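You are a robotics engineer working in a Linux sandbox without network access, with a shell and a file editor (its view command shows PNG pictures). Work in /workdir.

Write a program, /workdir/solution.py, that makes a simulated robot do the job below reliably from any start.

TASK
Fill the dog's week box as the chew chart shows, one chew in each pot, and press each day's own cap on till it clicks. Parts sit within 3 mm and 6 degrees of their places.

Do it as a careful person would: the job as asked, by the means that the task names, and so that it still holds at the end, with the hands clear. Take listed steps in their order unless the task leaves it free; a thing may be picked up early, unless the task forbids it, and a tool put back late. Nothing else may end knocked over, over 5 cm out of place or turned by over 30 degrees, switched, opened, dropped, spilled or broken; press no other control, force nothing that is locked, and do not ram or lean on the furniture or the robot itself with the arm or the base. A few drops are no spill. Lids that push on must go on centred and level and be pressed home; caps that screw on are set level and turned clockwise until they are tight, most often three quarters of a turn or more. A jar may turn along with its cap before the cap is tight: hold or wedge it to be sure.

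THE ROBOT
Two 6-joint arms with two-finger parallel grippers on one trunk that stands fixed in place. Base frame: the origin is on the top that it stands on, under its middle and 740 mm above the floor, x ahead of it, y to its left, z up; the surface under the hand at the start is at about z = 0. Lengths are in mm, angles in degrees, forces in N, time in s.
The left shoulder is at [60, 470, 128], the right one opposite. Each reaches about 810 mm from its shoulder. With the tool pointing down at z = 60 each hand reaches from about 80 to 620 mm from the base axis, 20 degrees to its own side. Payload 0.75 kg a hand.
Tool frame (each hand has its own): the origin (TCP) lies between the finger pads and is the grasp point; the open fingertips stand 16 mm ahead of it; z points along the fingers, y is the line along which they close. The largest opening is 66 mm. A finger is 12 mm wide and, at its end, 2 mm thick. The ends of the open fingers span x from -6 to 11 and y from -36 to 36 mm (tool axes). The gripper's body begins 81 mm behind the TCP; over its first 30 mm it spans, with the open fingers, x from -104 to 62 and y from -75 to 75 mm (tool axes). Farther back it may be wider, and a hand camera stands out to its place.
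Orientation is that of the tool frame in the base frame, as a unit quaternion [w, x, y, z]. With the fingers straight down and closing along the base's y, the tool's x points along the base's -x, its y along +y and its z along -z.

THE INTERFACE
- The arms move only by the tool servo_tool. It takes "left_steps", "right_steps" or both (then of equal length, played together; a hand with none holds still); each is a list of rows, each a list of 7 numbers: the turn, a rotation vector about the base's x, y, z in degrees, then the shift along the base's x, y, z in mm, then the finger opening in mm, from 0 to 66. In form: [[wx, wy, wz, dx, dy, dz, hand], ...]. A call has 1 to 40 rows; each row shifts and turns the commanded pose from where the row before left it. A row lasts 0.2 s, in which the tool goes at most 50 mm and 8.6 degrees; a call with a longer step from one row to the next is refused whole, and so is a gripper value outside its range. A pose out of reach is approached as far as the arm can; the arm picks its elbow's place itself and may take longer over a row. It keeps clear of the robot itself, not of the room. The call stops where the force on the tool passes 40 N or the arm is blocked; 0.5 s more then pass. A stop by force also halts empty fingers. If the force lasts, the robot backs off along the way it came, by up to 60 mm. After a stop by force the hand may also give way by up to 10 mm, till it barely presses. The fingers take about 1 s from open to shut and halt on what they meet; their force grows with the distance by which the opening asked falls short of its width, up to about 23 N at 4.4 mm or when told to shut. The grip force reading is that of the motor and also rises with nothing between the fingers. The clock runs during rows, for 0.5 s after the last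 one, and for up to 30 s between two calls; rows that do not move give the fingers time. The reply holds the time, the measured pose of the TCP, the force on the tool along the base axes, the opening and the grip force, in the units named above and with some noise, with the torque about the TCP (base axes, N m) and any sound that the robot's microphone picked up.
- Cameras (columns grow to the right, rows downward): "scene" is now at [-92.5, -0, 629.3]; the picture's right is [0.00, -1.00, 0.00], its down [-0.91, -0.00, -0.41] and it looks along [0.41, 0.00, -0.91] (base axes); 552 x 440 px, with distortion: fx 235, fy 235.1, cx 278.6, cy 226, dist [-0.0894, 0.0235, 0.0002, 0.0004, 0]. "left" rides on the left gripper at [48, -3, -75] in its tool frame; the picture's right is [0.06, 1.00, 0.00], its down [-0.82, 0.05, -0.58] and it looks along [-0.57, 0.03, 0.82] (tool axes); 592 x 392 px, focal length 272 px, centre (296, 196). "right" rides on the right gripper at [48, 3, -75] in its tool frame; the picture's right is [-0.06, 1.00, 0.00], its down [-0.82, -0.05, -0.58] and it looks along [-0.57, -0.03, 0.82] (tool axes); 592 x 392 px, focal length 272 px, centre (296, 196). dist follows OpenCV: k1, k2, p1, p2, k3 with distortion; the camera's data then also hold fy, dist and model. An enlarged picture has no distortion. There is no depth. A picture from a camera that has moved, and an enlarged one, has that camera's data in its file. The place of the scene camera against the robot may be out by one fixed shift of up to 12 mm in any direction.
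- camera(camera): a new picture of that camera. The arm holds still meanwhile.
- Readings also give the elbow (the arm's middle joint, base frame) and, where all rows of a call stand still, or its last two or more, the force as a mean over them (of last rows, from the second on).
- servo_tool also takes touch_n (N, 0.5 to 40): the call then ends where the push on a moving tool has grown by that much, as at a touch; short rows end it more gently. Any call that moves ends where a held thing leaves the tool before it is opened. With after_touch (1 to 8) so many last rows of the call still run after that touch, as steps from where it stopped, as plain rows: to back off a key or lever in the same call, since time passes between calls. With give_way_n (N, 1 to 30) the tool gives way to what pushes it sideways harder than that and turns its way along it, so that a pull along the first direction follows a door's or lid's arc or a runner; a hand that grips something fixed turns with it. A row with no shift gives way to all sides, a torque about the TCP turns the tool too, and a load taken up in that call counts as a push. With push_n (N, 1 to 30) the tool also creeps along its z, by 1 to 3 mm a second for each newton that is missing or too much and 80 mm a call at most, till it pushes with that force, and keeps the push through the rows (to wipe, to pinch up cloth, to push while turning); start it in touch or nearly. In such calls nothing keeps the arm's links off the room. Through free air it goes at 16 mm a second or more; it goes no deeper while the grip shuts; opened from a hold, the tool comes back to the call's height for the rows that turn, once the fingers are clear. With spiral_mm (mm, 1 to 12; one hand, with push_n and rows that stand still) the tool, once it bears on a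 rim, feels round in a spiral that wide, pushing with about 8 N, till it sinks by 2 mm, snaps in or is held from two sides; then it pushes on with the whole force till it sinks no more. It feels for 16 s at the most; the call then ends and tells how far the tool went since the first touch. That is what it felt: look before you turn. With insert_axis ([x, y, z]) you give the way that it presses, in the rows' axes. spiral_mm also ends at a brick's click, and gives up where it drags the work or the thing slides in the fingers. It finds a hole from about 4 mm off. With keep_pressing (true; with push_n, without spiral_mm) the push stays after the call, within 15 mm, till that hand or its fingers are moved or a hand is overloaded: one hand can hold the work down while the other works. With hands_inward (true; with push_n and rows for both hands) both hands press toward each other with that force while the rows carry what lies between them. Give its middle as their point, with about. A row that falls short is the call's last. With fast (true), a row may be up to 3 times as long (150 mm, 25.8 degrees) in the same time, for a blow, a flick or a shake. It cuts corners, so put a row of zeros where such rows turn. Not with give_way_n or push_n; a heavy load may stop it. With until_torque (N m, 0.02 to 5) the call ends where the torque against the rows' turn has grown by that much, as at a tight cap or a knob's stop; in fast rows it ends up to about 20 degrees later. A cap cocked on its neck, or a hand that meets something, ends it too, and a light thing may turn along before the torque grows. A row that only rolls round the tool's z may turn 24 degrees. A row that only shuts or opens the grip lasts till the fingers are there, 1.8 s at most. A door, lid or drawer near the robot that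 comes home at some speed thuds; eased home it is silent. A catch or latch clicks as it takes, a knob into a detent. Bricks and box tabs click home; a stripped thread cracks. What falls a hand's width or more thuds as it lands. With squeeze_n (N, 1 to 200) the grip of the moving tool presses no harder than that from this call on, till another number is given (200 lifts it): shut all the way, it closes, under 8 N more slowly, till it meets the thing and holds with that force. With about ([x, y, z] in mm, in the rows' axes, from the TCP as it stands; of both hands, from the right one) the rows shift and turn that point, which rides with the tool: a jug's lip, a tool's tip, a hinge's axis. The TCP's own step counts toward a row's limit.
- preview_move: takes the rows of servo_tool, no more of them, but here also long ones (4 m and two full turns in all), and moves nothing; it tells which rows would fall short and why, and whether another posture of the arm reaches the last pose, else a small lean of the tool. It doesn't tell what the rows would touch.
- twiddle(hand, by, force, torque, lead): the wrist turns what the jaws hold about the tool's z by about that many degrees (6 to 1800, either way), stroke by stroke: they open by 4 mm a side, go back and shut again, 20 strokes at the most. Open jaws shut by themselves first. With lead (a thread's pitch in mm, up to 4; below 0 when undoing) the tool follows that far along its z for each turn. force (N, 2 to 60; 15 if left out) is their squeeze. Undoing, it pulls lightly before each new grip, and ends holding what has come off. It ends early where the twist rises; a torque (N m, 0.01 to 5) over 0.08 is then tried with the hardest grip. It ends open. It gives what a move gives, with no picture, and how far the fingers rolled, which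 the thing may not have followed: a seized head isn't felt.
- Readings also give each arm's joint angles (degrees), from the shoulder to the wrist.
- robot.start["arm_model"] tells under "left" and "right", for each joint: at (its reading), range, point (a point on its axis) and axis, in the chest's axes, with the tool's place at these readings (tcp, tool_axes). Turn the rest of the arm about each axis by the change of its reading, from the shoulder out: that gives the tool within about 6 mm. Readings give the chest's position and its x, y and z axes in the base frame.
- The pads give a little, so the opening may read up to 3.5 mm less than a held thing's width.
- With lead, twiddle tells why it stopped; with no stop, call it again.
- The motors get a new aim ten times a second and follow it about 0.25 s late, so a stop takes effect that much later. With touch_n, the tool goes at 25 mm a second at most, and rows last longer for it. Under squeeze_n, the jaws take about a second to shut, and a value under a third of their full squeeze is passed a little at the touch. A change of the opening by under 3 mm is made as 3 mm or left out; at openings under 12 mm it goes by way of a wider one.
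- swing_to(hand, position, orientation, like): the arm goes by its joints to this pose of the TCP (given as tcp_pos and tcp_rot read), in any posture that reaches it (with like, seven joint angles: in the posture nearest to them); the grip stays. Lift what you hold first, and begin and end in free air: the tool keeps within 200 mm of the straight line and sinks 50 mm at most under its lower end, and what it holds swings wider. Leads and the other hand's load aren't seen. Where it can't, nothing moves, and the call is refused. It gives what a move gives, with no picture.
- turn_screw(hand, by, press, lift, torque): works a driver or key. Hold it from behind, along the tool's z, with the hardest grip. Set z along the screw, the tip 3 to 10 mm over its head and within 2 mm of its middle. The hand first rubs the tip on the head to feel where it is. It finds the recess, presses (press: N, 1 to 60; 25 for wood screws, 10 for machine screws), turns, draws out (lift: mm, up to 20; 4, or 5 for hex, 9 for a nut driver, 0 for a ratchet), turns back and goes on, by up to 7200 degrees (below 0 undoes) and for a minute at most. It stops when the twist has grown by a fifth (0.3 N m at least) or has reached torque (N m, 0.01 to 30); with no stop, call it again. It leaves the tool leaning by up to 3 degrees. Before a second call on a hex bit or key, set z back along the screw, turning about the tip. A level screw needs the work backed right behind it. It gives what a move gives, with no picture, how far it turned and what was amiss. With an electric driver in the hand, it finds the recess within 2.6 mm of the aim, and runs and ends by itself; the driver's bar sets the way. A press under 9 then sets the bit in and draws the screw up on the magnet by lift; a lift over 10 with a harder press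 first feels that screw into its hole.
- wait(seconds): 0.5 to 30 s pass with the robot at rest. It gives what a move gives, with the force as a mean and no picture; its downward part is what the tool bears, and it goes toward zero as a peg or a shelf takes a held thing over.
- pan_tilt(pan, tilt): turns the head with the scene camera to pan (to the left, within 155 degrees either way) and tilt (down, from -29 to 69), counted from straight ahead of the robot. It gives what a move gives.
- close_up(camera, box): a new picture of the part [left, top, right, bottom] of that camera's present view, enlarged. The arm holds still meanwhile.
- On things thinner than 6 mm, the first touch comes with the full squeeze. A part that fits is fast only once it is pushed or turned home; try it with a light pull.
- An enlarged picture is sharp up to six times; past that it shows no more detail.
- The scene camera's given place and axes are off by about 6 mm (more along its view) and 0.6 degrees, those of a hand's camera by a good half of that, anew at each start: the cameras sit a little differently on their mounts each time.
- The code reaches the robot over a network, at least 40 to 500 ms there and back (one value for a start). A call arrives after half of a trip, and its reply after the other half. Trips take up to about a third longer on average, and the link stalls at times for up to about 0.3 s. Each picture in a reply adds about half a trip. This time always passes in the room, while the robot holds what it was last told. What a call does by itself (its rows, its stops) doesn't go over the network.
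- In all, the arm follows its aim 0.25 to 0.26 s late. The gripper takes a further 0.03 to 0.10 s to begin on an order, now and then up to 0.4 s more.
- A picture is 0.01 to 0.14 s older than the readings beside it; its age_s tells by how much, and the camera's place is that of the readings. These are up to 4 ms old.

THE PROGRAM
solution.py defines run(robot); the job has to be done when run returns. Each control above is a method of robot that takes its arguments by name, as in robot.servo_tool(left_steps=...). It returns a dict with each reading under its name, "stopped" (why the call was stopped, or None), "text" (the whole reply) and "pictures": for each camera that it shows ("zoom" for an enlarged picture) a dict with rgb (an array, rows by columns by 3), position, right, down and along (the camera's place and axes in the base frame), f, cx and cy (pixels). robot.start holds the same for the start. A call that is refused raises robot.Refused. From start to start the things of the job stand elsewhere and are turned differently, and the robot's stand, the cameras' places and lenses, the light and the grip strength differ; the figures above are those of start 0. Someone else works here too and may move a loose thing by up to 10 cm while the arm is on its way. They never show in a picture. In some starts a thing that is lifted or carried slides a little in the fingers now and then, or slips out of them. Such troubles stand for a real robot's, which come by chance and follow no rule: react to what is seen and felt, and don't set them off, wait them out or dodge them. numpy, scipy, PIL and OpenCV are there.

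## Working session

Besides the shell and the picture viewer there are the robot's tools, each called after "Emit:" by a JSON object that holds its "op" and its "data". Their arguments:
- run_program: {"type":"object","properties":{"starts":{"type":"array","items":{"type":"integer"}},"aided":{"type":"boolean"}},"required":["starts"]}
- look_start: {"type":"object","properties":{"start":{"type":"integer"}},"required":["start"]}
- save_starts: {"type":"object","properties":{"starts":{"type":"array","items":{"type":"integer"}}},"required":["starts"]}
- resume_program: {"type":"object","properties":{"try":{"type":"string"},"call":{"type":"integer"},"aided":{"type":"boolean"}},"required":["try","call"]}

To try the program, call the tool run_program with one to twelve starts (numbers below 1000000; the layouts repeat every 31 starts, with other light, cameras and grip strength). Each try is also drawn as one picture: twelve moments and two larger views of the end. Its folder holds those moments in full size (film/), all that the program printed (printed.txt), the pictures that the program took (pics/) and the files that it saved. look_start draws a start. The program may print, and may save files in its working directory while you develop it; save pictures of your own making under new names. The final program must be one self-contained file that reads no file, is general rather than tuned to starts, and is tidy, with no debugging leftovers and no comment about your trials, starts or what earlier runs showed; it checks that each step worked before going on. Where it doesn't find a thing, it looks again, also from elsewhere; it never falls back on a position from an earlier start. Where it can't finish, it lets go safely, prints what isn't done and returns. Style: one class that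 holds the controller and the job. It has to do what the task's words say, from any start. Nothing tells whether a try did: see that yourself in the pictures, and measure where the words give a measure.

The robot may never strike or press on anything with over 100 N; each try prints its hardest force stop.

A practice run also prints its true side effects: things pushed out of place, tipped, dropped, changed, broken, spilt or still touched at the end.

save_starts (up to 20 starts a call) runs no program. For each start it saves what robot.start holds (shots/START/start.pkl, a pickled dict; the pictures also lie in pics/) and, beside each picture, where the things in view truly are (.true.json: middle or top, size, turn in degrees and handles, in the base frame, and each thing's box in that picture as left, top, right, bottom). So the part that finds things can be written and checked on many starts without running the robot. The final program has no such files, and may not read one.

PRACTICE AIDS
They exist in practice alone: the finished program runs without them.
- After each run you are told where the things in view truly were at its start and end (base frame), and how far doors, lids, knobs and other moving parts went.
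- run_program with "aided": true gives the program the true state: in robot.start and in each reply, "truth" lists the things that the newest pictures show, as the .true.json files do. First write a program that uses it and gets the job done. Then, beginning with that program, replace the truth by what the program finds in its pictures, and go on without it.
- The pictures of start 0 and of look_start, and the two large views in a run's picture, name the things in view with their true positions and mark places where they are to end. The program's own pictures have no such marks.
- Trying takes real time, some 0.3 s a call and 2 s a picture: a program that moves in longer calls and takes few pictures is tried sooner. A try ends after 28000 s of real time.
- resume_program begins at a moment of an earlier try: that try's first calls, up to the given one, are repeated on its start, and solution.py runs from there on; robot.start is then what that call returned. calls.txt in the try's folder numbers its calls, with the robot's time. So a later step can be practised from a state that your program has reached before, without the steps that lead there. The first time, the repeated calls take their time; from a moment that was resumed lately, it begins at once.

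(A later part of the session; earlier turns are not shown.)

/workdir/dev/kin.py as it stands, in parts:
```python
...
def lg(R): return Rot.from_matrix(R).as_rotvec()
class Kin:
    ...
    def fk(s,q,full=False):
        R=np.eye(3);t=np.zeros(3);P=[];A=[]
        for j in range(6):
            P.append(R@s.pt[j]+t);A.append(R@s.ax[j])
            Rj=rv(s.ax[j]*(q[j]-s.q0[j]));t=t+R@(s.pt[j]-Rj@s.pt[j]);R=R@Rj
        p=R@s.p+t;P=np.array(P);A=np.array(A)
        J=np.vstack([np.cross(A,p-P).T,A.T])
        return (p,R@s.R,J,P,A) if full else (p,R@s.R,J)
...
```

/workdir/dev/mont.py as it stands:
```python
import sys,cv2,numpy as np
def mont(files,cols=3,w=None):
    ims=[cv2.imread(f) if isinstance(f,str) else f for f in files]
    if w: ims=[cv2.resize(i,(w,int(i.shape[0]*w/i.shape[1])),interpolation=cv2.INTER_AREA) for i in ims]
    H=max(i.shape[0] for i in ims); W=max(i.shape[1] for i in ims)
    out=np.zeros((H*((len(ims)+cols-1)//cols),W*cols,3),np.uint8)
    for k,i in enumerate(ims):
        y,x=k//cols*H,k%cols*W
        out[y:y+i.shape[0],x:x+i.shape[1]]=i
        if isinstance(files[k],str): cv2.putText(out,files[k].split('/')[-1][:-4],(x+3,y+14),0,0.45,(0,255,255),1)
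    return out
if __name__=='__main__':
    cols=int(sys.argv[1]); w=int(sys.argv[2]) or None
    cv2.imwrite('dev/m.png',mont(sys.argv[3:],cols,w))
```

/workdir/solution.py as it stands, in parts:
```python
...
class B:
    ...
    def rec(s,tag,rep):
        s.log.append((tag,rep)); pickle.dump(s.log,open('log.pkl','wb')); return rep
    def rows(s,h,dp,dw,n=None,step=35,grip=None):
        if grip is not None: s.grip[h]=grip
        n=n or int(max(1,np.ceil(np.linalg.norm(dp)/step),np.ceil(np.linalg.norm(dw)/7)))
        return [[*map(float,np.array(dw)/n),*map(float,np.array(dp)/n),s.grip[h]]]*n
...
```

```bash
cd /workdir; python3 -c "import matplotlib" ; d=$(ls -d runs/* | tail -1); python3 - $d <<'E'
import pickle,sys,numpy as np
np.set_printoptions(linewidth=200,suppress=True,precision=2)
st,L=pickle.load(open(sys.argv[1]+'/log.pkl','rb'))
for h in('right','left'):
    for j in range(6):
        S=[l for l in L if l[0]==h and l[1]==f'j{j}']
        print(h,j,np.degrees([l[2][j]-l[3][j] for l in S]))
    for l in L:
        if l[0]==h and l[1]=='wait': print(l[1],np.degrees(l[2]-l[3]),l[4][h+'_force'])
    S=[l for l in L if l[0]==h and l[1] in('rand','hold')]
    for a,b in list(zip(S,S[1:]))[:10]: print(b[1],np.degrees(b[2]-a[2]),np.degrees(b[2]-b[3]),b[4][h+'_force'])
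E
```

```text
right 0 [0.76 0.68 0.73 0.74 0.58 0.79 0.5  0.45 0.58 0.53 0.52 0.24 0.39 0.48 0.5  0.35 0.66 0.89 0.82 0.66]
right 1 [-0.6  -0.27  0.02  0.32  0.63  0.86  0.32  0.02 -0.3  -0.6  -0.88 -1.17 -1.46 -1.61 -1.5  -1.77 -1.49 -1.13 -0.82 -0.52]
right 2 [0.88 0.83 1.   0.65 0.69 0.75 0.45 0.42 0.15 0.17 0.35 0.63 0.39 0.38 0.59 0.34 0.75 0.91 0.78 0.95]
right 3 [-1.09 -1.09 -1.32 -1.15 -1.03 -1.02 -1.61 -1.43 -1.32 -1.55 -1.41 -1.34 -1.74 -1.63 -1.51 -1.4  -1.14 -1.13 -1.07 -1.12]
right 4 [-1.1  -1.38 -1.2  -1.11 -1.   -1.28 -1.61 -1.58 -1.83 -1.73 -1.81 -1.21 -1.5  -1.72 -1.59 -1.83 -1.29 -1.3  -1.4  -1.01]
right 5 [1.19 1.38 0.72 0.87 1.01 0.88 0.59 0.51 0.91 0.72 0.75 0.58 0.58 0.57 0.67 0.59 1.11 1.17 1.17 1.  ]
wait [ 0.53 -0.19  0.66 -1.19 -1.59  1.05] [0.3, 0.2, 1.1]
wait [ 0.52 -0.2   0.66 -1.19 -1.59  1.04] [2.2, 0.9, -0.1]
wait [ 0.54 -0.22  0.66 -1.53 -1.51  0.91] [0.6, 1.9, 2.6]
wait [ 0.57 -0.17  0.57 -1.52 -1.44  0.9 ] [0.5, 1.3, -0.3]
hold [0. 0. 0. 0. 0. 0.] [ 0.66  0.38  0.51 -1.37 -1.93  0.53] [-2.5, -4.9, 1.7]
rand [  0.46 -16.26  17.     0.02  -0.73  22.04] [ 0.72 -1.47  1.4  -1.26 -1.52  1.29] [7.4, 12.3, 1.7]
hold [0. 0. 0. 0. 0. 0.] [ 0.71 -1.23  1.11 -1.3  -1.49  1.11] [7.1, 13.0, 0.9]
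rand [ -9.29  -2.21   3.95  -0.01  -1.74 -14.44] [ 0.36 -1.48  1.46 -1.45 -2.2   0.64] [9.3, 11.8, 1.5]
hold [0. 0. 0. 0. 0. 0.] [ 0.47 -1.47  1.39 -1.5  -2.17  0.75] [8.6, 11.4, 1.1]
rand [ 11.6   11.18 -11.08   0.01  -0.09  14.98] [ 0.8   0.68  0.27 -1.55 -1.4   1.27] [-6.1, -11.7, -3.4]
hold [0. 0. 0. 0. 0. 0.] [ 0.64  0.5   0.54 -1.53 -1.42  1.05] [-6.1, -12.7, -1.8]
rand [  2.01 -10.41  16.6    0.01  -6.18   9.66] [ 0.56 -1.12  1.26 -1.33 -1.44  1.11] [6.0, 11.2, 0.5]
hold [0. 0. 0. 0. 0. 0.] [ 0.54 -0.92  0.89 -1.31 -1.3   1.05] [6.6, 11.3, 0.1]
rand [-15.2    9.11 -16.72  -0.03   7.59 -43.93] [ 0.36  0.43  0.76 -1.38 -2.17  0.53] [-8.9, -11.0, -3.2]
left 0 [0.89 0.91 0.61 0.81 0.87 0.91 0.6  0.55 0.27 0.27 0.29 0.28 0.51 0.55 0.63 0.39 0.77 0.78 0.63 0.73]
left 1 [ 0.39  0.69  1.    1.22  1.34  1.34  1.01  0.71  0.42  0.14 -0.15 -0.41 -0.1  -0.29 -0.6  -0.19  0.09  0.41  0.71  1.02]
left 2 [ 0.3   0.41  0.31  0.4   0.24  0.39  0.01 -0.27 -0.31 -0.22 -0.39 -0.66 -0.6  -0.37 -0.57 -0.56 -0.15  0.15  0.43  0.15]
left 3 [-0.49 -0.34 -0.51 -0.39 -0.34 -0.29 -0.78 -1.01 -1.06 -0.82 -0.75 -1.01 -0.91 -0.86 -0.85 -0.8  -0.26 -0.48 -0.7  -0.2 ]
left 4 [-0.11 -0.32 -0.39 -0.26 -0.36 -0.23 -0.79 -0.76 -0.77 -0.76 -1.07 -0.97 -0.98 -0.89 -0.71 -0.88 -0.21 -0.09 -0.19 -0.18]
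left 5 [1.   0.85 0.94 1.12 0.66 0.91 0.41 0.45 0.55 0.46 0.35 0.55 0.51 0.33 0.33 0.54 1.15 1.01 1.13 1.09]
wait [ 0.52  0.86 -0.08 -0.69 -0.5   1.04] [0.5, -0.6, 1.0]
wait [ 0.51  0.86 -0.09 -0.69 -0.5   1.03] [1.1, 0.5, 1.0]
wait [ 0.49  0.85 -0.11 -0.68 -0.49  0.86] [0.2, 0.6, -1.0]
wait [ 0.45  0.85 -0.06 -0.7  -0.55  0.85] [-0.6, 1.7, -0.6]
hold [0. 0. 0. 0. 0. 0.] [-0.16  0.17  0.24 -0.41 -0.95  0.23] [7.2, -5.2, 0.9]
rand [16.96 -2.67 -6.13 -0.    8.81 -4.61] [ 0.58  0.07 -0.57 -0.61 -0.32  0.22] [1.0, -0.1, -7.4]
hold [0. 0. 0. 0. 0. 0.] [ 0.46  0.17 -0.55 -0.61 -0.31  0.21] [0.9, 0.6, -7.2]
rand [  0.1   12.8  -12.27   0.    -0.53   5.25] [ 0.37  1.37 -1.23 -0.58 -0.38  0.77] [-5.6, 7.3, -0.8]
hold [0. 0. 0. 0. 0. 0.] [ 0.31  1.11 -0.95 -0.58 -0.38  0.74] [-5.3, 6.2, -1.2]
rand [ -8.54 -15.19  20.93  -0.01  -5.74 -11.92] [ 0.31  0.05  0.73 -0.62 -1.5   0.45] [7.7, -5.9, 2.4]
hold [0. 0. 0. 0. 0. 0.] [ 0.53  0.31  0.46 -0.71 -1.4   0.67] [8.1, -6.2, 1.4]
rand [14.99  1.32  0.14  0.01 -1.46  7.34] [ 1.04  1.65  0.11 -0.72 -1.33  0.99] [-0.6, 0.2, 2.7]
hold [0. 0. 0. 0. 0. 0.] [ 0.73  1.64  0.1  -0.71 -1.32  0.8 ] [0.0, 1.2, 3.0]
rand [-15.03  16.99 -21.44   0.01   4.45  13.7 ] [-0.01  1.69 -1.12 -0.39  0.17  0.58] [-8.0, 4.8, -2.8]Traceback (most recent call last):
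  File "<string>", line 1, in <module>
    import matplotlib
ModuleNotFoundError: No module named 'matplotlib'
```

```bash
cd /workdir; cat > dev/fr.py <<'E'
import pickle,sys,numpy as np
from kin import *
from scipy.optimize import least_squares
np.set_printoptions(linewidth=200,suppress=True,precision=2)
st,L=pickle.load(open(sys.argv[1]+'/log.pkl','rb'))
for h in('right','left'):
    K=Kin(st,h);S=[l for l in L if l[0]==h]
    tau=np.array([K.fk(l[3])[2].T@np.r_[np.array(l[4][h+'_force'])/1000,l[4][h+'_ft_torque']] for l in S])
    Js=[K.fk(l[2]) for l in S];d0=np.array([l[2]-l[3] for l in S])
    def dq(e): return d0+np.array([np.linalg.solve(J,np.r_[e[:3],R@e[3:6]]) for p,R,J in Js])
    def f(v): return ((np.degrees(dq(v))-v[12:18])*v[6:12]+tau).ravel()
    r=least_squares(lambda v:np.r_[f(v),v[12:18]*.1],np.r_[np.zeros(6),np.ones(6),np.zeros(6)])
    v=r.x;print(h,'e',v[:3],np.degrees(v[3:6]),'kp Nm/deg',v[6:12],'bias',v[12:],'res',f(v).reshape(-1,6).std(0),'tau sd',tau.std(0))
    print('start rot err tool',np.degrees(lg(K.R.T@np.diag([-1.,1,-1]))))
    D=np.degrees(dq(v));mv=np.degrees(np.diff([l[2] for l in S],axis=0));tag=np.array([l[1] for l in S][1:]);D=D[1:];tau=tau[1:]
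    for j in range(6):
        out=[]
        for sg in(1,-1):
            k=np.flatnonzero((tag=='rand')&(mv[:,j]*sg>3))
            if len(k): out.append(f'{D[k,j].mean():.2f}±{D[k,j].std():.2f} hold {D[k+1,j].mean():.2f}±{D[k+1,j].std():.2f} tau {tau[k,j].mean():.2f}')
        print(j,out)
    print('tau j1 sweep',tau[tag=='j1',1]);print('tau j0 sweep',tau[tag=='j0',0])
    for j in range(6): print('q',j,np.degrees([l[3][j]-S[0][2][j] for l in S if l[1]==f'j{j}']))
E
python3 dev/fr.py runs/006_start0
```

```text
right e [7.51 3.23 1.88] [-1.26 -1.52  1.65] kp Nm/deg [ 0.37  0.03  4.31  0.01 -2.53  0.03] bias [-0.78 12.37 -0.73 -0.26 -1.59  0.61] res [0.25 0.92 1.87 0.12 1.65 0.02] tau sd [0.26 0.91 2.91 0.12 1.86 0.02]
start rot err tool [-0.68 -0.55  0.07]
0 ['-0.62±0.18 hold -0.70±0.20 tau -0.21', '-0.90±0.18 hold -0.84±0.18 tau 0.15']
1 ['1.36±0.29 hold 1.22±0.22 tau 1.58', '-0.99±0.27 hold -0.87±0.31 tau -0.38']
2 ['0.10±0.36 hold -0.09±0.33 tau -4.03', '-1.55±0.55 hold -1.31±0.45 tau 4.58']
3 []
4 ['-1.19±0.43 hold -1.27±0.38 tau 2.98', '-2.19±0.31 hold -2.08±0.29 tau -2.15']
5 ['1.13±0.24 hold 1.00±0.24 tau -0.02', '0.42±0.24 hold 0.53±0.24 tau 0.02']
tau j1 sweep [-0.09  0.85 -0.26 -0.31 -1.45 -1.62 -0.28  0.34  0.21  1.2   0.15  0.99  1.84  1.39  0.93  2.41  0.94  1.3  -0.11 -0.01]
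tau j0 sweep [-0.28  0.07 -0.49 -0.16 -0.31 -0.45  0.4   0.1   0.14  0.29 -0.23  0.09 -0.28  0.43  0.38  0.57  0.18 -0.31  0.01 -0.06]
q 0 [-0.46 -0.08  0.17  0.46  0.92  1.01  1.    0.75  0.32  0.07 -0.22 -0.24 -0.69 -1.08 -1.4  -1.55 -1.56 -1.49 -1.12 -0.66]
q 1 [0.9  0.87 0.88 0.88 0.87 0.94 1.18 1.18 1.2  1.2  1.18 1.17 1.16 1.01 0.6  0.57 0.59 0.53 0.52 0.52]
q 2 [-0.58 -0.23 -0.1   0.55  0.81  1.05  1.05  0.78  0.75  0.43 -0.05 -0.63 -0.69 -0.98 -1.49 -1.54 -1.65 -1.51 -1.08 -0.95]
q 3 [ 1.59  2.09  2.82  3.15  3.53  4.02  4.11  3.43  2.82  2.55  1.91  1.34  1.24  0.63  0.01 -0.6  -0.36  0.13  0.57  1.12]
q 4 [ 1.6   2.38  2.7   3.11  3.5   4.28  4.11  3.58  3.33  2.73  2.31  1.21  1.    0.72  0.09 -0.17 -0.21  0.3   0.9   1.01]
q 5 [-0.69 -0.38  0.78  1.13  1.49  2.12  1.91  1.49  0.59  0.28 -0.25 -0.58 -1.08 -1.57 -2.17 -2.59 -2.61 -2.17 -1.67 -1.  ]
left e [ 8.03 -5.94  6.57] [    0.06    -1.32 -1567.72] kp Nm/deg [ 0.01 -0.09  4.42  0.07 -1.11  0.  ] bias [ 0.33 -0.31 -1.75  0.53 -0.47  0.  ] res [0.22 0.56 1.02 0.15 1.17 0.03] tau sd [0.22 0.56 2.25 0.15 1.23 0.03]
start rot err tool [ 0.38 -0.55 -0.06]
0 ['0.01±0.29 hold -0.11±0.33 tau -0.12', '-0.05±0.24 hold 0.08±0.21 tau 0.19']
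1 ['1.83±0.22 hold 1.69±0.24 tau 0.61', '0.39±0.39 hold 0.55±0.40 tau -0.31']
2 ['-1.06±0.16 hold -1.24±0.16 tau -3.18', '-2.57±0.28 hold -2.39±0.25 tau 3.35']
3 []
4 ['-0.17±0.39 hold -0.23±0.39 tau 0.53', '-0.99±0.33 hold -0.91±0.33 tau -0.50']
5 ['1567.42±0.44 hold 1567.33±0.45 tau -0.01', '1567.07±0.42 hold 1567.19±0.36 tau 0.00']
tau j1 sweep [ 0.23  0.36 -0.72 -0.2  -0.97 -0.6  -0.31  0.15  0.32  0.56  0.42  0.87  0.55  0.98  1.26  0.31  0.14  0.28  0.13 -0.34]
tau j0 sweep [-0.09 -0.29 -0.09 -0.29 -0.17 -0.24  0.19  0.28 -0.27  0.17  0.32  0.19  0.33  0.36  0.2   0.02 -0.33 -0.09 -0.17 -0.17]
q 0 [-0.59 -0.31  0.29  0.39  0.63  0.89  0.9   0.65  0.63  0.33  0.01 -0.28 -0.81 -1.15 -1.53 -1.59 -1.67 -1.38 -0.93 -0.73]
q 1 [-0.09 -0.09 -0.1  -0.02  0.16  0.46  0.49  0.49  0.48  0.46  0.45  0.41 -0.2  -0.31 -0.3  -1.01 -0.99 -1.01 -1.01 -1.02]
q 2 [ 0.    0.19  0.59  0.8   1.26  1.41  1.49  1.47  1.21  0.82  0.69  0.66  0.3  -0.23 -0.33 -0.64 -0.75 -0.75 -0.73 -0.15]
q 3 [ 0.99  1.34  2.01  2.39  2.84  3.29  3.28  3.01  2.56  1.82  1.25  1.01  0.41 -0.14 -0.65 -1.2  -1.24 -0.52  0.2   0.2 ]
q 4 [ 0.61  1.32  1.89  2.26  2.86  3.23  3.29  2.76  2.27  1.76  1.57  0.97  0.48 -0.11 -0.79 -1.12 -1.29 -0.91 -0.31  0.18]
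q 5 [-0.5   0.15  0.56  0.88  1.84  2.09  2.09  1.55  0.95  0.54  0.15 -0.55 -1.01 -1.33 -1.83 -2.54 -2.65 -2.01 -1.63 -1.09]
```

```bash
cd /workdir
python3 - <<'E'
import pickle,cv2,numpy as np,sys
sys.path.insert(0,'dev')
from mont import mont
ims=[]
for s in (3,5,7,12,16,19,24,25,26,28,29,30):
    d=pickle.load(open(f'shots/{s}/start.pkl','rb'));p=d['pictures']['right'];ims.append(p['rgb'][:,:,::-1].copy())
cv2.imwrite('dev/m.png',mont(ims,4,420))
for s in range(0,31,2):
    d=pickle.load(open(f'shots/{s}/start.pkl','rb'));o=[]
    for c,p in d['pictures'].items():
        im=p['rgb'].reshape(-1,3).astype(float);w=im[im.min(1)>np.percentile(im.min(1),97)].mean(0)
        g=im[(im[:,1]>im[:,0]*1.15)&(im[:,1]>40)&(im[:,1]<130)]
        o.append(f"{c} f{p['f']:.0f} w{w.round().astype(int)} m{np.median(g,0).astype(int)}")
    print(s,*o)
E
```

```text
0 scene f235 w[240 232 226] m[73 87 73] right f272 w[233 231 227] m[64 79 68] left f272 w[213 203 193] m[60 72 58]
2 scene f241 w[220 221 218] m[58 74 68] right f272 w[227 232 233] m[51 67 63] left f272 w[218 221 219] m[50 64 59]
4 scene f240 w[195 194 194] m[56 71 68] right f272 w[255 255 255] m[61 81 81] left f272 w[250 240 232] m[65 76 68]
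6 scene f293 w[209 199 187] m[55 68 55] right f272 w[142 159 151] m[55 73 64] left f272 w[243 248 250] m[59 78 70]
8 scene f295 w[189 190 192] m[53 67 64] right f272 w[238 234 232] m[50 62 58] left f272 w[233 229 227] m[52 63 58]
10 scene f260 w[197 196 186] m[56 72 61] right f272 w[233 239 238] m[68 91 81] left f272 w[236 241 238] m[60 79 69]
12 scene f233 w[214 216 212] m[59 75 69] right f272 w[227 234 237] m[51 68 65] left f272 w[225 229 230] m[50 66 62]
14 scene f308 w[215 207 193] m[68 80 67] right f272 w[249 246 237] m[63 77 66] left f272 w[241 241 236] m[64 77 67]
16 scene f287 w[205 212 223] m[56 73 75] right f272 w[224 222 222] m[49 63 62] left f272 w[248 249 253] m[49 63 63]
18 scene f250 w[230 235 236] m[70 90 83] right f272 w[-9223372036854775808 -9223372036854775808 -9223372036854775808] m[68 86 78] left f272 w[253 255 255] m[63 82 76]
20 scene f267 w[200 206 205] m[56 73 68] right f272 w[204 203 201] m[44 57 52] left f272 w[216 224 224] m[45 60 56]
22 scene f293 w[221 224 220] m[67 87 77] right f272 w[-9223372036854775808 -9223372036854775808 -9223372036854775808] m[60 78 70] left f272 w[253 255 255] m[68 89 82]
24 scene f316 w[164 168 171] m[42 55 53] right f272 w[220 225 230] m[45 59 58] left f272 w[239 242 247] m[52 68 66]
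26 scene f251 w[254 246 239] m[66 80 69] right f272 w[226 223 217] m[51 64 55] left f272 w[228 229 226] m[51 66 58]
28 scene f271 w[177 182 184] m[46 63 58] right f272 w[250 248 241] m[65 84 73] left f272 w[208 213 217] m[53 72 66]
30 scene f256 w[217 228 226] m[58 78 68] right f272 w[225 225 217] m[53 69 59] left f272 w[204 210 207] m[47 63 55]<stdin>:11: RuntimeWarning: Mean of empty slice.
numpy/_core/_methods.py:136: RuntimeWarning: invalid value encountered in divide
  ret = um.true_divide(
<stdin>:13: RuntimeWarning: invalid value encountered in cast
```

View /workdir/dev/m.png

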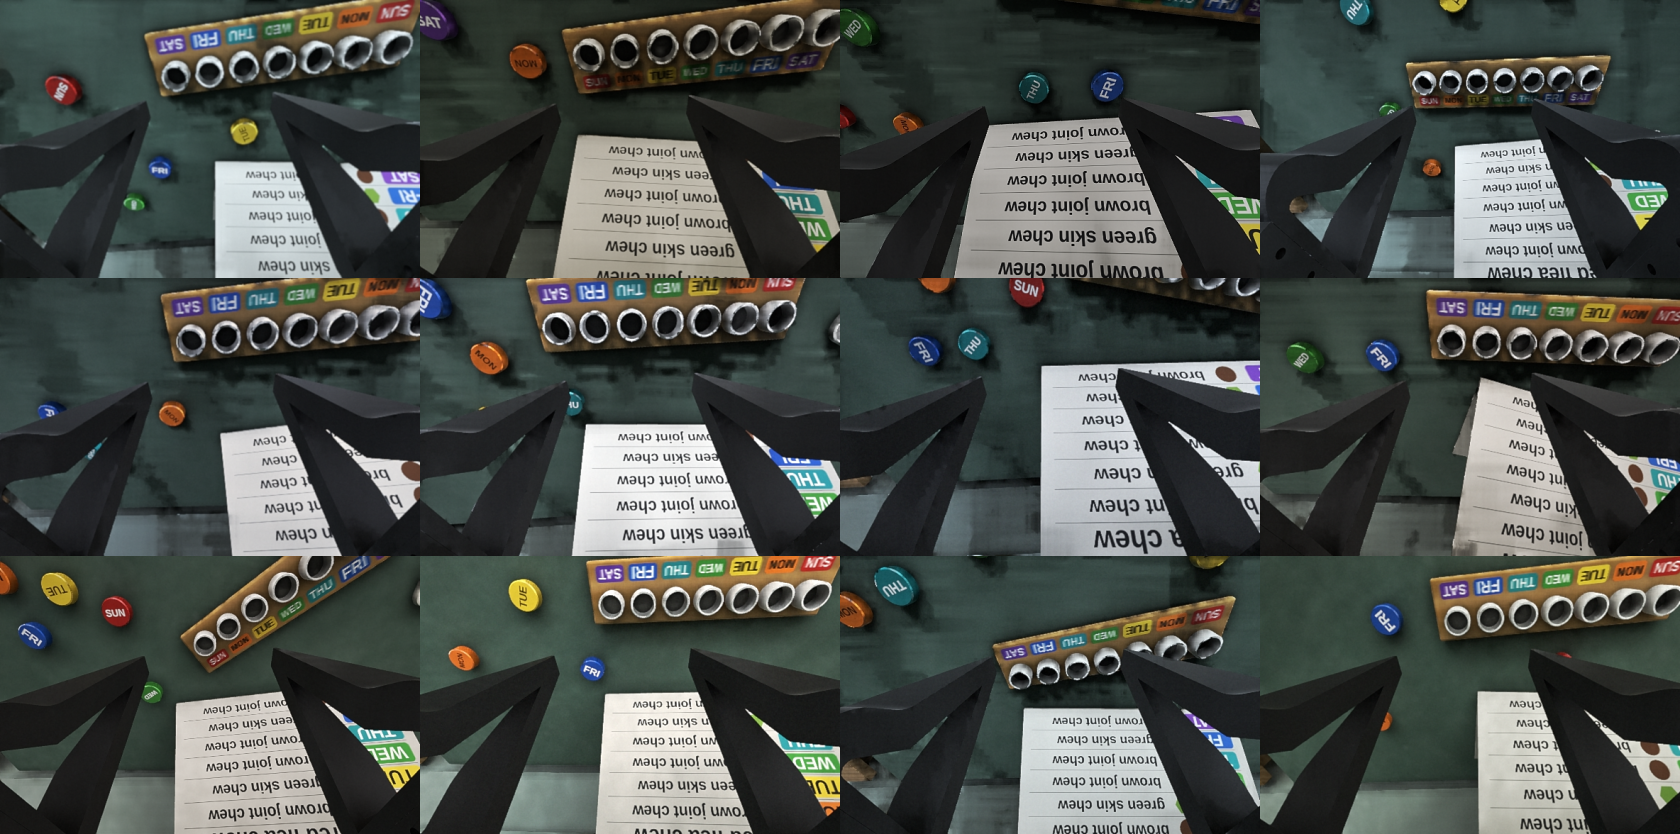

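```bash
cd /workdir; df -h . | tail -1
cat > dev/core0.py <<'E'
import numpy as np, cv2
from types import SimpleNamespace
RAD=np.pi/180
def rot(w): return cv2.Rodrigues(np.asarray(w,float))[0]
def turn_of(R):
    from scipy.spatial.transform import Rotation
    return Rotation.from_matrix(R).as_rotvec()
def rot_y(a):
    c,s=np.cos(a),np.sin(a); return np.array([[c,0,s],[0,1,0],[-s,0,c]])
def rot_z(a):
    c,s=np.cos(a),np.sin(a); return np.array([[c,-s,0],[s,c,0],[0,0,1]])
def pose(R=None,p=(0,0,0)):
    T=np.eye(4)
    if R is not None: T[:3,:3]=R
    T[:3,3]=p; return T
def wrap(a): return (a+np.pi)%(2*np.pi)-np.pi
def tool_rot(yaw,lean=0.): return rot_z(yaw)@rot_y(np.pi-lean)
def forward(arm,q):
    R=rot_z(q[0])@rot_y(q[1]); p=arm.shoulder+arm.links[0]*R[:,2]
    R=R@rot_y(q[2]); p=p+arm.links[1]*R[:,2]
    R=R@rot_z(q[3])@rot_y(q[4])@rot_z(q[5])
    return pose(R,p+arm.links[2]*R[:,2])
def inverse(arm,T):
    a,b,c=arm.links; w=T[:3,3]-c*T[:3,2]-arm.shoulder; d=np.linalg.norm(w)
    bend=np.arccos(np.clip((d*d-a*a-b*b)/(2*a*b),-1,1))
    az=np.arctan2(w[1],w[0]); sh=np.arctan2(np.hypot(w[0],w[1]),w[2])-np.arctan2(b*np.sin(bend),a+b*np.cos(bend))
    M=(rot_z(az)@rot_y(sh+bend)).T@T[:3,:3]
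    return np.array([az,sh,bend,np.arctan2(M[1,2],M[0,2]),np.arccos(np.clip(M[2,2],-1,1)),np.arctan2(M[2,1],-M[2,0])])
def make_arm(start,name):
    m=start['arm_model'][name]; pt=np.array(m['point'])
    links=[np.linalg.norm(pt[3]-pt[1]),np.linalg.norm(pt[5]-pt[3]),np.linalg.norm(m['tcp']-pt[5])]
    w=np.array([.17,1.05,.7,.25,.35,.3])*RAD
    return SimpleNamespace(name=name,side=1 if name=='left' else -1,shoulder=pt[1]+start['chest position'],links=links,opening=66.,
        lead=np.zeros(6),friction=w,cov=np.array([np.diag([x*x,(.3*x)**2]) for x in w]))
def read_pose(r,name):
    from scipy.spatial.transform import Rotation
    return pose(Rotation.from_quat(np.roll(r[name+'_tcp_rot'],-1)).as_matrix(),r[name+'_tcp_pos'])
class Core:
    def __init__(s,robot):
        s.robot=robot; s.arms={n:make_arm(robot.start,n) for n in('left','right')}; s.note(robot.start)
    def note(s,r):
        s.last=r
        for a in s.arms.values():
            a.T=read_pose(r,a.name); q=inverse(a,a.T)
            if hasattr(a,'q'): a.lead=a.lead-(q-a.q)
            a.q=q; a.width=r[a.name+'_gripper_width']; a.force=np.array(r[a.name+'_force'])
    def command(s,a,cmds,**k):
        prev=forward(a,a.q+a.lead); rows=[]
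        for q in cmds:
            T=forward(a,q); w=turn_of(T[:3,:3]@prev[:3,:3].T)/RAD; d=T[:3,3]-prev[:3,3]; prev=T
            n=int(max(1,np.ceil(np.linalg.norm(w)/8.4),np.ceil(np.linalg.norm(d)/49)))
            rows+=[[*map(float,w/n),*map(float,d/n),float(a.opening)]]*n
        a.lead=cmds[-1]-a.q
        for i in range(0,len(rows),40):
            s.note(s.robot.servo_tool(**{a.name+'_steps':rows[i:i+40]},**k))
            if s.last['stopped']: break
        return s.last
    def follow(s,a,qs,hold=1,**k):
        qs=np.array([a.q,*qs]); dq=np.diff(qs,axis=0); q0=a.q
        lead=a.lead; cmds=[]; way=np.zeros(6); run=np.zeros(6)
        for q,d in zip(qs[1:],dq):
            moving=abs(d)>.02*RAD
            run=np.where(moving&(np.sign(d)!=way),0,run)+d
            way=np.where(moving,np.sign(d),way)
            new=np.where(moving,way*a.friction,lead)
            if not cmds: cmds.append(a.q+new)
            lead=new; cmds.append(q+lead)
        r=s.command(a,cmds+[cmds[-1]]*hold,**k)
        travel=abs(dq).sum(); a.dbg=(way*(abs(run)>.4*RAD),a.lead.copy(),a.friction.copy())
        for j in range(6):
            P=a.cov[j]+np.diag([(.008*travel)**2+(.03*RAD)**2,(.001*travel*a.friction[j]/RAD)**2])
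            if abs(run[j])>.4*RAD and not r['stopped']:
                H=np.array([1,-way[j]]); K=P@H/(H@P@H+(.15*RAD)**2); d=-K*(a.lead[j]-way[j]*a.friction[j])
                a.lead[j]+=d[0]; a.friction[j]+=d[1]; P=P-np.outer(K,H@P)
            a.cov[j]=P
        return r
    def line(s,a,T,step=30,**k):
        q=inverse(a,T); d=T[:3,3]-a.T[:3,3]
        n=int(max(1,np.ceil(np.linalg.norm(d)/step),np.ceil(abs(q[5]-a.q[5]-(q[0]-a.q[0]))/RAD/7)))
        qs=[]
        for t in np.arange(1,n+1)/n:
            R=forward(a,a.q+(q-a.q)*t)[:3,:3]; qs.append(inverse(a,pose(R,a.T[:3,3]+d*t)))
        r=s.follow(a,qs,**k)
        a.err=(a.T[:3,3]-T[:3,3],(a.q-q)/RAD)
        return r
    def grip(s,a,w,rows=1,**k):
        a.opening=w; return s.command(a,[a.q+a.lead]*rows,**k)
    def park(s,a):
        az=a.side*30*RAD
        s.line(a,pose(tool_rot(az),[a.shoulder[0]+240*np.cos(az),a.shoulder[1]+240*np.sin(az),200]),step=40)
E
cat > dev/rec.py <<'E'

import pickle as _pk
class _Rec:
    def __init__(s,robot):
        s._r=robot; s.start=robot.start; s.Refused=robot.Refused; s.log=[('start',{},s._strip(robot.start),'')]; s.tag=''
    def _strip(s,r):
        r=dict(r); r['pictures']={c:{k:v for k,v in p.items() if k!='rgb'} for c,p in r.get('pictures',{}).items()}; return r
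    def __getattr__(s,n):
        f=getattr(s._r,n)
        def g(**k):
            r=f(**k); s.log.append((n,k,s._strip(r),s.tag)); return r
        return g
    def save(s): _pk.dump(s.log,open('log.pkl','wb'))
E
cat > dev/load.py <<'E'
import pickle,glob,cv2,os
def load(d,pics=True):
    L=pickle.load(open(d+'/log.pkl','rb'))
    if not pics: return L
    F=sorted(glob.glob(d+'/pics/*.png'),key=lambda f:int(os.path.basename(f).split('_')[0]))
    st=[f for f in F if os.path.basename(f).startswith('000_')]; F=[f for f in F if f not in st]
    n=sum(len(l[2]['pictures']) for l in L[1:]); F=F[len(F)-n:]
    for c,p in L[0][2]['pictures'].items():
        f=f'{d}/pics/000_{c}.png'
        if os.path.exists(f): p['rgb']=cv2.imread(f)[:,:,::-1].copy()
    for l in L[1:]:
        for c,p in l[2]['pictures'].items():
            f=F.pop(0); assert f.endswith(f'_{c}.png'),(f,c); p['rgb']=cv2.imread(f)[:,:,::-1].copy(); p['file']=f
    return L
E
cat > dev/exp1.py <<'E'
def run(robot):
    robot=_Rec(robot); out=open('dev.txt','w')
    try: go(robot,out)
    finally: robot.save(); out.close()
def go(robot,out):
    c=Core(robot); L,R=c.arms['left'],c.arms['right']; rng=np.random.default_rng(0)
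    for a in(L,R): c.park(a)
    robot.tag='scene'; c.note(robot.pan_tilt(pan=0,tilt=58)); r=robot.camera(camera='scene'); p=r['pictures']['scene']; TT=r['truth']; T={t['name']:t for t in TT}
    robot.tag='tile'
    for x in(0,252):
        for y in(40,180): robot.close_up(camera='scene',box=[x,y,x+300,y+240])
    for n in('week box','chew dish','chew chart'):
        if n in T and 'box' in T[n]:
            b=np.array(T[n]['box'])+[-12,-12,12,12]; robot.tag=n; robot.close_up(camera='scene',box=[int(v) for v in np.clip(b,0,[552,440]*2)])
    def ok(a,X):
        q=inverse(a,X)/RAD
        return 25<q[2]<150 and abs(q[5])<165 and 20<q[4]<120 and np.hypot(*X[:2,3])>170
    def mv(a,X,tag=None,zoom=None):
        c.line(a,X); print(a.name,a.err[0].round(1),a.err[1].round(2),(a.friction/RAD).round(2),c.last['stopped'],file=out)
        if tag:
            robot.tag=tag; robot.camera(camera=a.name)
            if zoom: robot.tag=tag+'_z'; robot.close_up(camera=a.name,box=zoom)
    def up(X,z): X=X.copy(); X[2,3]=z; return X
    B=T['week box']; by=B['yaw']*RAD; Rb=rot_z(by)
    for a in(L,R):
        robot.tag='fingers'; robot.close_up(camera=a.name,box=[176,80,416,240])
        n=0; first=True
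        for k in range(200):
            i=rng.integers(7); p=np.array(B['centre'])+Rb@[(i-3)*46,11.3,0]; p[2]=rng.choice([72,80,100,125])
            az=np.arctan2(*(p-a.shoulder)[1::-1]); yaw=by+np.pi*(abs(wrap(by-az))>np.pi/2)+(n>=6)*rng.uniform(-1,1)*1.
            X=pose(tool_rot(yaw,rng.choice([0,0,10,20])*RAD),p)
            if not ok(a,X) or (first and not ok(a,up(X,125))): continue
            if first: mv(a,up(X,125)); first=False
            mv(a,X,'box',[146,0,446,200]); n+=1
            if n in(3,5):
                for _ in range(3):
                    X=X.copy(); X[:3,3]+=rng.uniform(-3,3,3); mv(a,X,'boxfine')
            if n==9: break
        if n: mv(a,up(a.T,max(110,a.T[2,3])))
        if a is L:
            ch=[t for t in TT if t['name'].endswith(' chew')]; p=np.mean([t['centre'] for t in ch],0); az=np.arctan2(*(p-a.shoulder)[1::-1])
            X=pose(tool_rot(az),p)
            if np.hypot(*(p-a.shoulder)[:2])>220:
                mv(a,up(X,120),'dish'); c.grip(a,36)
                for t in ch[:4]:
                    X=pose(tool_rot(az+rng.uniform(-.6,.6)),t['centre']); mv(a,up(X,58),'chew '+t['name'],[206,60,386,180])
                mv(a,up(X,120))
        else:
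            n=0
            for t in TT:
                p=np.array(t['centre']); az=np.arctan2(*(p-a.shoulder)[1::-1]); X=pose(tool_rot(az),p)
                if t['name'].endswith('cap') and p[0]<400 and np.hypot(*(p-a.shoulder)[:2])>230 and ok(a,up(X,100)) and n<4:
                    mv(a,up(X,100),'cap '+t['name']); mv(a,up(X,55),'cap '+t['name'],[196,50,396,190]); mv(a,up(X,100)); n+=1
        c.park(a)
E
cat dev/core0.py dev/rec.py dev/exp1.py > solution.py
```

```text
/dev/vda        252G  1.5G   80G   2% /
```

Emit:
{"op": "run_program", "data": {"starts": [3,7,19,24,26,29], "aided": true}}

```text
start 3: the program ran to its end; ended at 130 s after 112 calls; force stops 0; side effects: none; picture: runs/007_start3/film.png
truly, at the start (base frame, mm): week box middle [299.0, 76.0, 18.0], turned -89.0 degrees; flea chew middle [228.0, 442.0, 12.0], turned -79.0 degrees; joint chew middle [270.0, 422.0, 12.0], turned -54.0 degrees; skin chew middle [216.0, 496.0, 12.0], turned -29.0 degrees; joint chew middle [258.0, 476.0, 12.0], turned -4.0 degrees; joint chew middle [310.0, 407.0, 12.0], turned 21.0 degrees; skin chew middle [237.0, 388.0, 12.0], turned 46.0 degrees; joint chew middle [293.0, 505.0, 12.0], turned 71.0 degrees; sunday cap middle [316.0, -238.0, 8.0], turned -49.0 degrees; monday cap middle [263.0, -339.0, 8.0], turned 10.0 degrees; tuesday cap middle [425.0, 31.0, 8.0], turned -161.0 degrees; wednesday cap middle [585.0, -221.0, 8.0], turned 160.0 degrees; thursday cap middle [142.0, -111.0, 8.0], turned -22.0 degrees; friday cap middle [489.0, -135.0, 8.0], turned 77.0 degrees; saturday cap middle [154.0, 23.0, 8.0], turned 68.0 degrees; chew dish middle [264.0, 449.0, 6.0], turned -79.0 degrees
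truly, at the end (base frame, mm): week box middle [299.0, 76.0, 18.0], turned -89.0 degrees; flea chew middle [228.0, 442.0, 12.0], turned -79.0 degrees; joint chew middle [270.0, 422.0, 12.0], turned -54.0 degrees; skin chew middle [216.0, 496.0, 12.0], turned -29.0 degrees; joint chew middle [258.0, 476.0, 12.0], turned -4.0 degrees; joint chew middle [310.0, 407.0, 12.0], turned 21.0 degrees; skin chew middle [237.0, 388.0, 12.0], turned 46.0 degrees; joint chew middle [293.0, 505.0, 12.0], turned 71.0 degrees; sunday cap middle [316.0, -238.0, 8.0], turned -49.0 degrees; monday cap middle [263.0, -339.0, 8.0], turned 10.0 degrees; tuesday cap middle [425.0, 31.0, 8.0], turned -161.0 degrees; wednesday cap middle [585.0, -221.0, 8.0], turned 160.0 degrees; thursday cap middle [142.0, -111.0, 8.0], turned -22.0 degrees; friday cap middle [489.0, -135.0, 8.0], turned 77.0 degrees; saturday cap middle [154.0, 23.0, 8.0], turned 68.0 degrees; chew dish middle [264.0, 449.0, 6.0], turned -79.0 degrees

start 7: the program ran to its end; ended at 120 s after 128 calls; force stops 0; side effects: none; picture: runs/007_start7/film.png
truly, at the start (base frame, mm): week box middle [252.0, -60.0, 18.0], turned 80.0 degrees; flea chew middle [290.0, 297.0, 12.0], turned -95.0 degrees; joint chew middle [324.0, 266.0, 12.0], turned -70.0 degrees; skin chew middle [293.0, 352.0, 12.0], turned -45.0 degrees; joint chew middle [328.0, 322.0, 12.0], turned -20.0 degrees; joint chew middle [359.0, 241.0, 12.0], turned 5.0 degrees; skin chew middle [283.0, 242.0, 12.0], turned 30.0 degrees; joint chew middle [369.0, 340.0, 12.0], turned 55.0 degrees; sunday cap middle [412.0, -552.0, 8.0], turned -17.0 degrees; monday cap middle [435.0, -429.0, 8.0], turned -13.0 degrees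; tuesday cap middle [115.0, -66.0, 8.0], turned -150.0 degrees; wednesday cap middle [285.0, -420.0, 8.0], turned 116.0 degrees; thursday cap middle [382.0, -195.0, 8.0], turned 149.0 degrees; friday cap middle [385.0, -89.0, 8.0], turned 161.0 degrees; saturday cap middle [79.0, -299.0, 8.0], turned 141.0 degrees; chew chart middle [536.0, -85.0, 133.0], turned -89.0 degrees
truly, at the end (base frame, mm): week box middle [252.0, -60.0, 18.0], turned 80.0 degrees; flea chew middle [290.0, 297.0, 12.0], turned -95.0 degrees; joint chew middle [324.0, 266.0, 12.0], turned -70.0 degrees; skin chew middle [293.0, 352.0, 12.0], turned -45.0 degrees; joint chew middle [328.0, 322.0, 12.0], turned -20.0 degrees; joint chew middle [359.0, 241.0, 12.0], turned 5.0 degrees; skin chew middle [283.0, 242.0, 12.0], turned 30.0 degrees; joint chew middle [369.0, 340.0, 12.0], turned 55.0 degrees; sunday cap middle [412.0, -552.0, 8.0], turned -17.0 degrees; monday cap middle [435.0, -429.0, 8.0], turned -13.0 degrees; tuesday cap middle [115.0, -66.0, 8.0], turned -150.0 degrees; wednesday cap middle [285.0, -420.0, 8.0], turned 116.0 degrees; thursday cap middle [382.0, -195.0, 8.0], turned 149.0 degrees; friday cap middle [385.0, -89.0, 8.0], turned 161.0 degrees; saturday cap middle [79.0, -299.0, 8.0], turned 141.0 degrees; chew dish middle [326.0, 294.0, 6.0], turned -95.0 degrees

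start 19: the program ran to its end; ended at 118 s after 134 calls; force stops 0; side effects: none; picture: runs/007_start19/film.png
truly, at the start (base frame, mm): week box middle [325.0, 7.0, 18.0], turned -91.0 degrees; flea chew middle [316.0, 376.0, 12.0], turned -116.0 degrees; joint chew middle [337.0, 334.0, 12.0], turned -91.0 degrees; skin chew middle [338.0, 426.0, 12.0], turned -66.0 degrees; joint chew middle [361.0, 385.0, 12.0], turned -41.0 degrees; joint chew middle [361.0, 298.0, 12.0], turned -16.0 degrees; skin chew middle [290.0, 327.0, 12.0], turned 9.0 degrees; joint chew middle [405.0, 388.0, 12.0], turned 34.0 degrees; sunday cap middle [63.0, -167.0, 8.0], turned 133.0 degrees; monday cap middle [367.0, -247.0, 8.0], turned 32.0 degrees; tuesday cap middle [469.0, -295.0, 8.0], turned -7.0 degrees; wednesday cap middle [193.0, 60.0, 8.0], turned -84.0 degrees; thursday cap middle [447.0, -147.0, 8.0], turned 82.0 degrees; friday cap middle [291.0, -290.0, 8.0], turned -50.0 degrees; saturday cap middle [155.0, -107.0, 8.0], turned 90.0 degrees; chew dish middle [349.0, 360.0, 6.0], turned -116.0 degrees
truly, at the end (base frame, mm): week box middle [325.0, 7.0, 18.0], turned -91.0 degrees; flea chew middle [316.0, 376.0, 12.0], turned -116.0 degrees; joint chew middle [337.0, 334.0, 12.0], turned -91.0 degrees; skin chew middle [338.0, 426.0, 12.0], turned -66.0 degrees; joint chew middle [361.0, 385.0, 12.0], turned -41.0 degrees; joint chew middle [361.0, 298.0, 12.0], turned -16.0 degrees; skin chew middle [290.0, 327.0, 12.0], turned 9.0 degrees; joint chew middle [405.0, 388.0, 12.0], turned 34.0 degrees; sunday cap middle [63.0, -167.0, 8.0], turned 133.0 degrees; monday cap middle [367.0, -247.0, 8.0], turned 32.0 degrees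; tuesday cap middle [469.0, -295.0, 8.0], turned -7.0 degrees; wednesday cap middle [193.0, 60.0, 8.0], turned -84.0 degrees; thursday cap middle [447.0, -147.0, 8.0], turned 82.0 degrees; friday cap middle [291.0, -290.0, 8.0], turned -50.0 degrees; saturday cap middle [155.0, -107.0, 8.0], turned 90.0 degrees; chew dish middle [349.0, 360.0, 6.0], turned -116.0 degrees

start 24: the program ran to its end; ended at 114 s after 134 calls; force stops 0; side effects: none; picture: runs/007_start24/film.png
truly, at the start (base frame, mm): week box middle [313.0, -17.0, 18.0], turned -104.0 degrees; flea chew middle [220.0, 303.0, 12.0], turned -81.0 degrees; joint chew middle [261.0, 282.0, 12.0], turned -56.0 degrees; skin chew middle [209.0, 357.0, 12.0], turned -31.0 degrees; joint chew middle [251.0, 337.0, 12.0], turned -6.0 degrees; joint chew middle [301.0, 266.0, 12.0], turned 19.0 degrees; skin chew middle [227.0, 249.0, 12.0], turned 44.0 degrees; joint chew middle [286.0, 365.0, 12.0], turned 69.0 degrees; sunday cap middle [323.0, -236.0, 8.0], turned 68.0 degrees; monday cap middle [296.0, -346.0, 8.0], turned -101.0 degrees; tuesday cap middle [56.0, -261.0, 8.0], turned -90.0 degrees; wednesday cap middle [190.0, -375.0, 8.0], turned 5.0 degrees; thursday cap middle [386.0, -325.0, 8.0], turned 129.0 degrees; friday cap middle [389.0, -402.0, 8.0], turned 10.0 degrees; saturday cap middle [108.0, -26.0, 8.0], turned -145.0 degrees; chew chart middle [539.0, -25.0, 133.0], turned -94.0 degrees
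truly, at the end (base frame, mm): week box middle [313.0, -17.0, 18.0], turned -104.0 degrees; flea chew middle [220.0, 303.0, 12.0], turned -81.0 degrees; joint chew middle [261.0, 282.0, 12.0], turned -56.0 degrees; skin chew middle [209.0, 357.0, 12.0], turned -31.0 degrees; joint chew middle [251.0, 337.0, 12.0], turned -6.0 degrees; joint chew middle [301.0, 266.0, 12.0], turned 19.0 degrees; skin chew middle [227.0, 249.0, 12.0], turned 44.0 degrees; joint chew middle [286.0, 365.0, 12.0], turned 69.0 degrees; sunday cap middle [323.0, -236.0, 8.0], turned 68.0 degrees; monday cap middle [296.0, -346.0, 8.0], turned -101.0 degrees; tuesday cap middle [56.0, -261.0, 8.0], turned -90.0 degrees; wednesday cap middle [190.0, -375.0, 8.0], turned 5.0 degrees; thursday cap middle [386.0, -325.0, 8.0], turned 129.0 degrees; friday cap middle [389.0, -402.0, 8.0], turned 10.0 degrees; saturday cap middle [108.0, -26.0, 8.0], turned -145.0 degrees; chew dish middle [255.0, 309.0, 6.0], turned -81.0 degrees

start 26: the program ran to its end; ended at 125 s after 134 calls; force stops 0; side effects: none; picture: runs/007_start26/film.png
truly, at the start (base frame, mm): week box middle [328.0, -15.0, 18.0], turned 124.0 degrees; flea chew middle [236.0, 278.0, 12.0], turned -86.0 degrees; joint chew middle [275.0, 252.0, 12.0], turned -61.0 degrees; skin chew middle [230.0, 333.0, 12.0], turned -36.0 degrees; joint chew middle [270.0, 308.0, 12.0], turned -11.0 degrees; joint chew middle [313.0, 233.0, 12.0], turned 14.0 degrees; skin chew middle [238.0, 223.0, 12.0], turned 39.0 degrees; joint chew middle [307.0, 333.0, 12.0], turned 64.0 degrees; sunday cap middle [347.0, -274.0, 8.0], turned 91.0 degrees; monday cap middle [296.0, -438.0, 8.0], turned -86.0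 degrees; tuesday cap middle [314.0, -352.0, 8.0], turned -81.0 degrees; wednesday cap middle [503.0, -250.0, 8.0], turned -58.0 degrees; thursday cap middle [115.0, -152.0, 8.0], turned 4.0 degrees; friday cap middle [382.0, -427.0, 8.0], turned 40.0 degrees; saturday cap middle [208.0, -385.0, 8.0], turned -150.0 degrees; chew dish middle [272.0, 280.0, 6.0], turned -86.0 degrees
truly, at the end (base frame, mm): week box middle [328.0, -15.0, 18.0], turned 124.0 degrees; flea chew middle [236.0, 278.0, 12.0], turned -86.0 degrees; joint chew middle [275.0, 252.0, 12.0], turned -61.0 degrees; skin chew middle [230.0, 333.0, 12.0], turned -36.0 degrees; joint chew middle [270.0, 308.0, 12.0], turned -11.0 degrees; joint chew middle [313.0, 233.0, 12.0], turned 14.0 degrees; skin chew middle [238.0, 223.0, 12.0], turned 39.0 degrees; joint chew middle [307.0, 333.0, 12.0], turned 64.0 degrees; sunday cap middle [347.0, -274.0, 8.0], turned 91.0 degrees; monday cap middle [296.0, -438.0, 8.0], turned -86.0 degrees; tuesday cap middle [314.0, -352.0, 8.0], turned -81.0 degrees; wednesday cap middle [503.0, -250.0, 8.0], turned -58.0 degrees; thursday cap middle [115.0, -152.0, 8.0], turned 4.0 degrees; friday cap middle [382.0, -427.0, 8.0], turned 40.0 degrees; saturday cap middle [208.0, -385.0, 8.0], turned -150.0 degrees; chew dish middle [272.0, 280.0, 6.0], turned -86.0 degrees

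start 29: the program ran to its end; ended at 157 s after 134 calls; force stops 0; side effects: none; picture: runs/007_start29/film.png
truly, at the start (base frame, mm): week box middle [352.0, -33.0, 18.0], turned -80.0 degrees; flea chew middle [187.0, 300.0, 12.0], turned -77.0 degrees; joint chew middle [230.0, 281.0, 12.0], turned -52.0 degrees; skin chew middle [173.0, 353.0, 12.0], turned -27.0 degrees; joint chew middle [216.0, 336.0, 12.0], turned -2.0 degrees; joint chew middle [271.0, 269.0, 12.0], turned 23.0 degrees; skin chew middle [198.0, 246.0, 12.0], turned 48.0 degrees; joint chew middle [249.0, 366.0, 12.0], turned 73.0 degrees; sunday cap middle [436.0, -297.0, 8.0], turned -125.0 degrees; monday cap middle [278.0, -388.0, 8.0], turned 102.0 degrees; tuesday cap middle [227.0, 74.0, 8.0], turned -67.0 degrees; wednesday cap middle [206.0, -191.0, 8.0], turned -122.0 degrees; thursday cap middle [253.0, -308.0, 8.0], turned -74.0 degrees; friday cap middle [180.0, -354.0, 8.0], turned -25.0 degrees; saturday cap middle [171.0, -70.0, 8.0], turned -63.0 degrees; chew chart middle [585.0, 29.0, 133.0], turned -93.0 degrees
truly, at the end (base frame, mm): week box middle [352.0, -33.0, 18.0], turned -80.0 degrees; flea chew middle [187.0, 300.0, 12.0], turned -77.0 degrees; joint chew middle [230.0, 281.0, 12.0], turned -52.0 degrees; skin chew middle [173.0, 353.0, 12.0], turned -27.0 degrees; joint chew middle [216.0, 336.0, 12.0], turned -2.0 degrees; joint chew middle [271.0, 269.0, 12.0], turned 23.0 degrees; skin chew middle [198.0, 246.0, 12.0], turned 48.0 degrees; joint chew middle [249.0, 366.0, 12.0], turned 73.0 degrees; sunday cap middle [436.0, -297.0, 8.0], turned -125.0 degrees; monday cap middle [278.0, -388.0, 8.0], turned 102.0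 degrees; tuesday cap middle [227.0, 74.0, 8.0], turned -67.0 degrees; wednesday cap middle [206.0, -191.0, 8.0], turned -122.0 degrees; thursday cap middle [253.0, -308.0, 8.0], turned -74.0 degrees; friday cap middle [180.0, -354.0, 8.0], turned -25.0 degrees; saturday cap middle [171.0, -70.0, 8.0], turned -63.0 degrees; chew dish middle [222.0, 308.0, 6.0], turned -77.0 degrees
```

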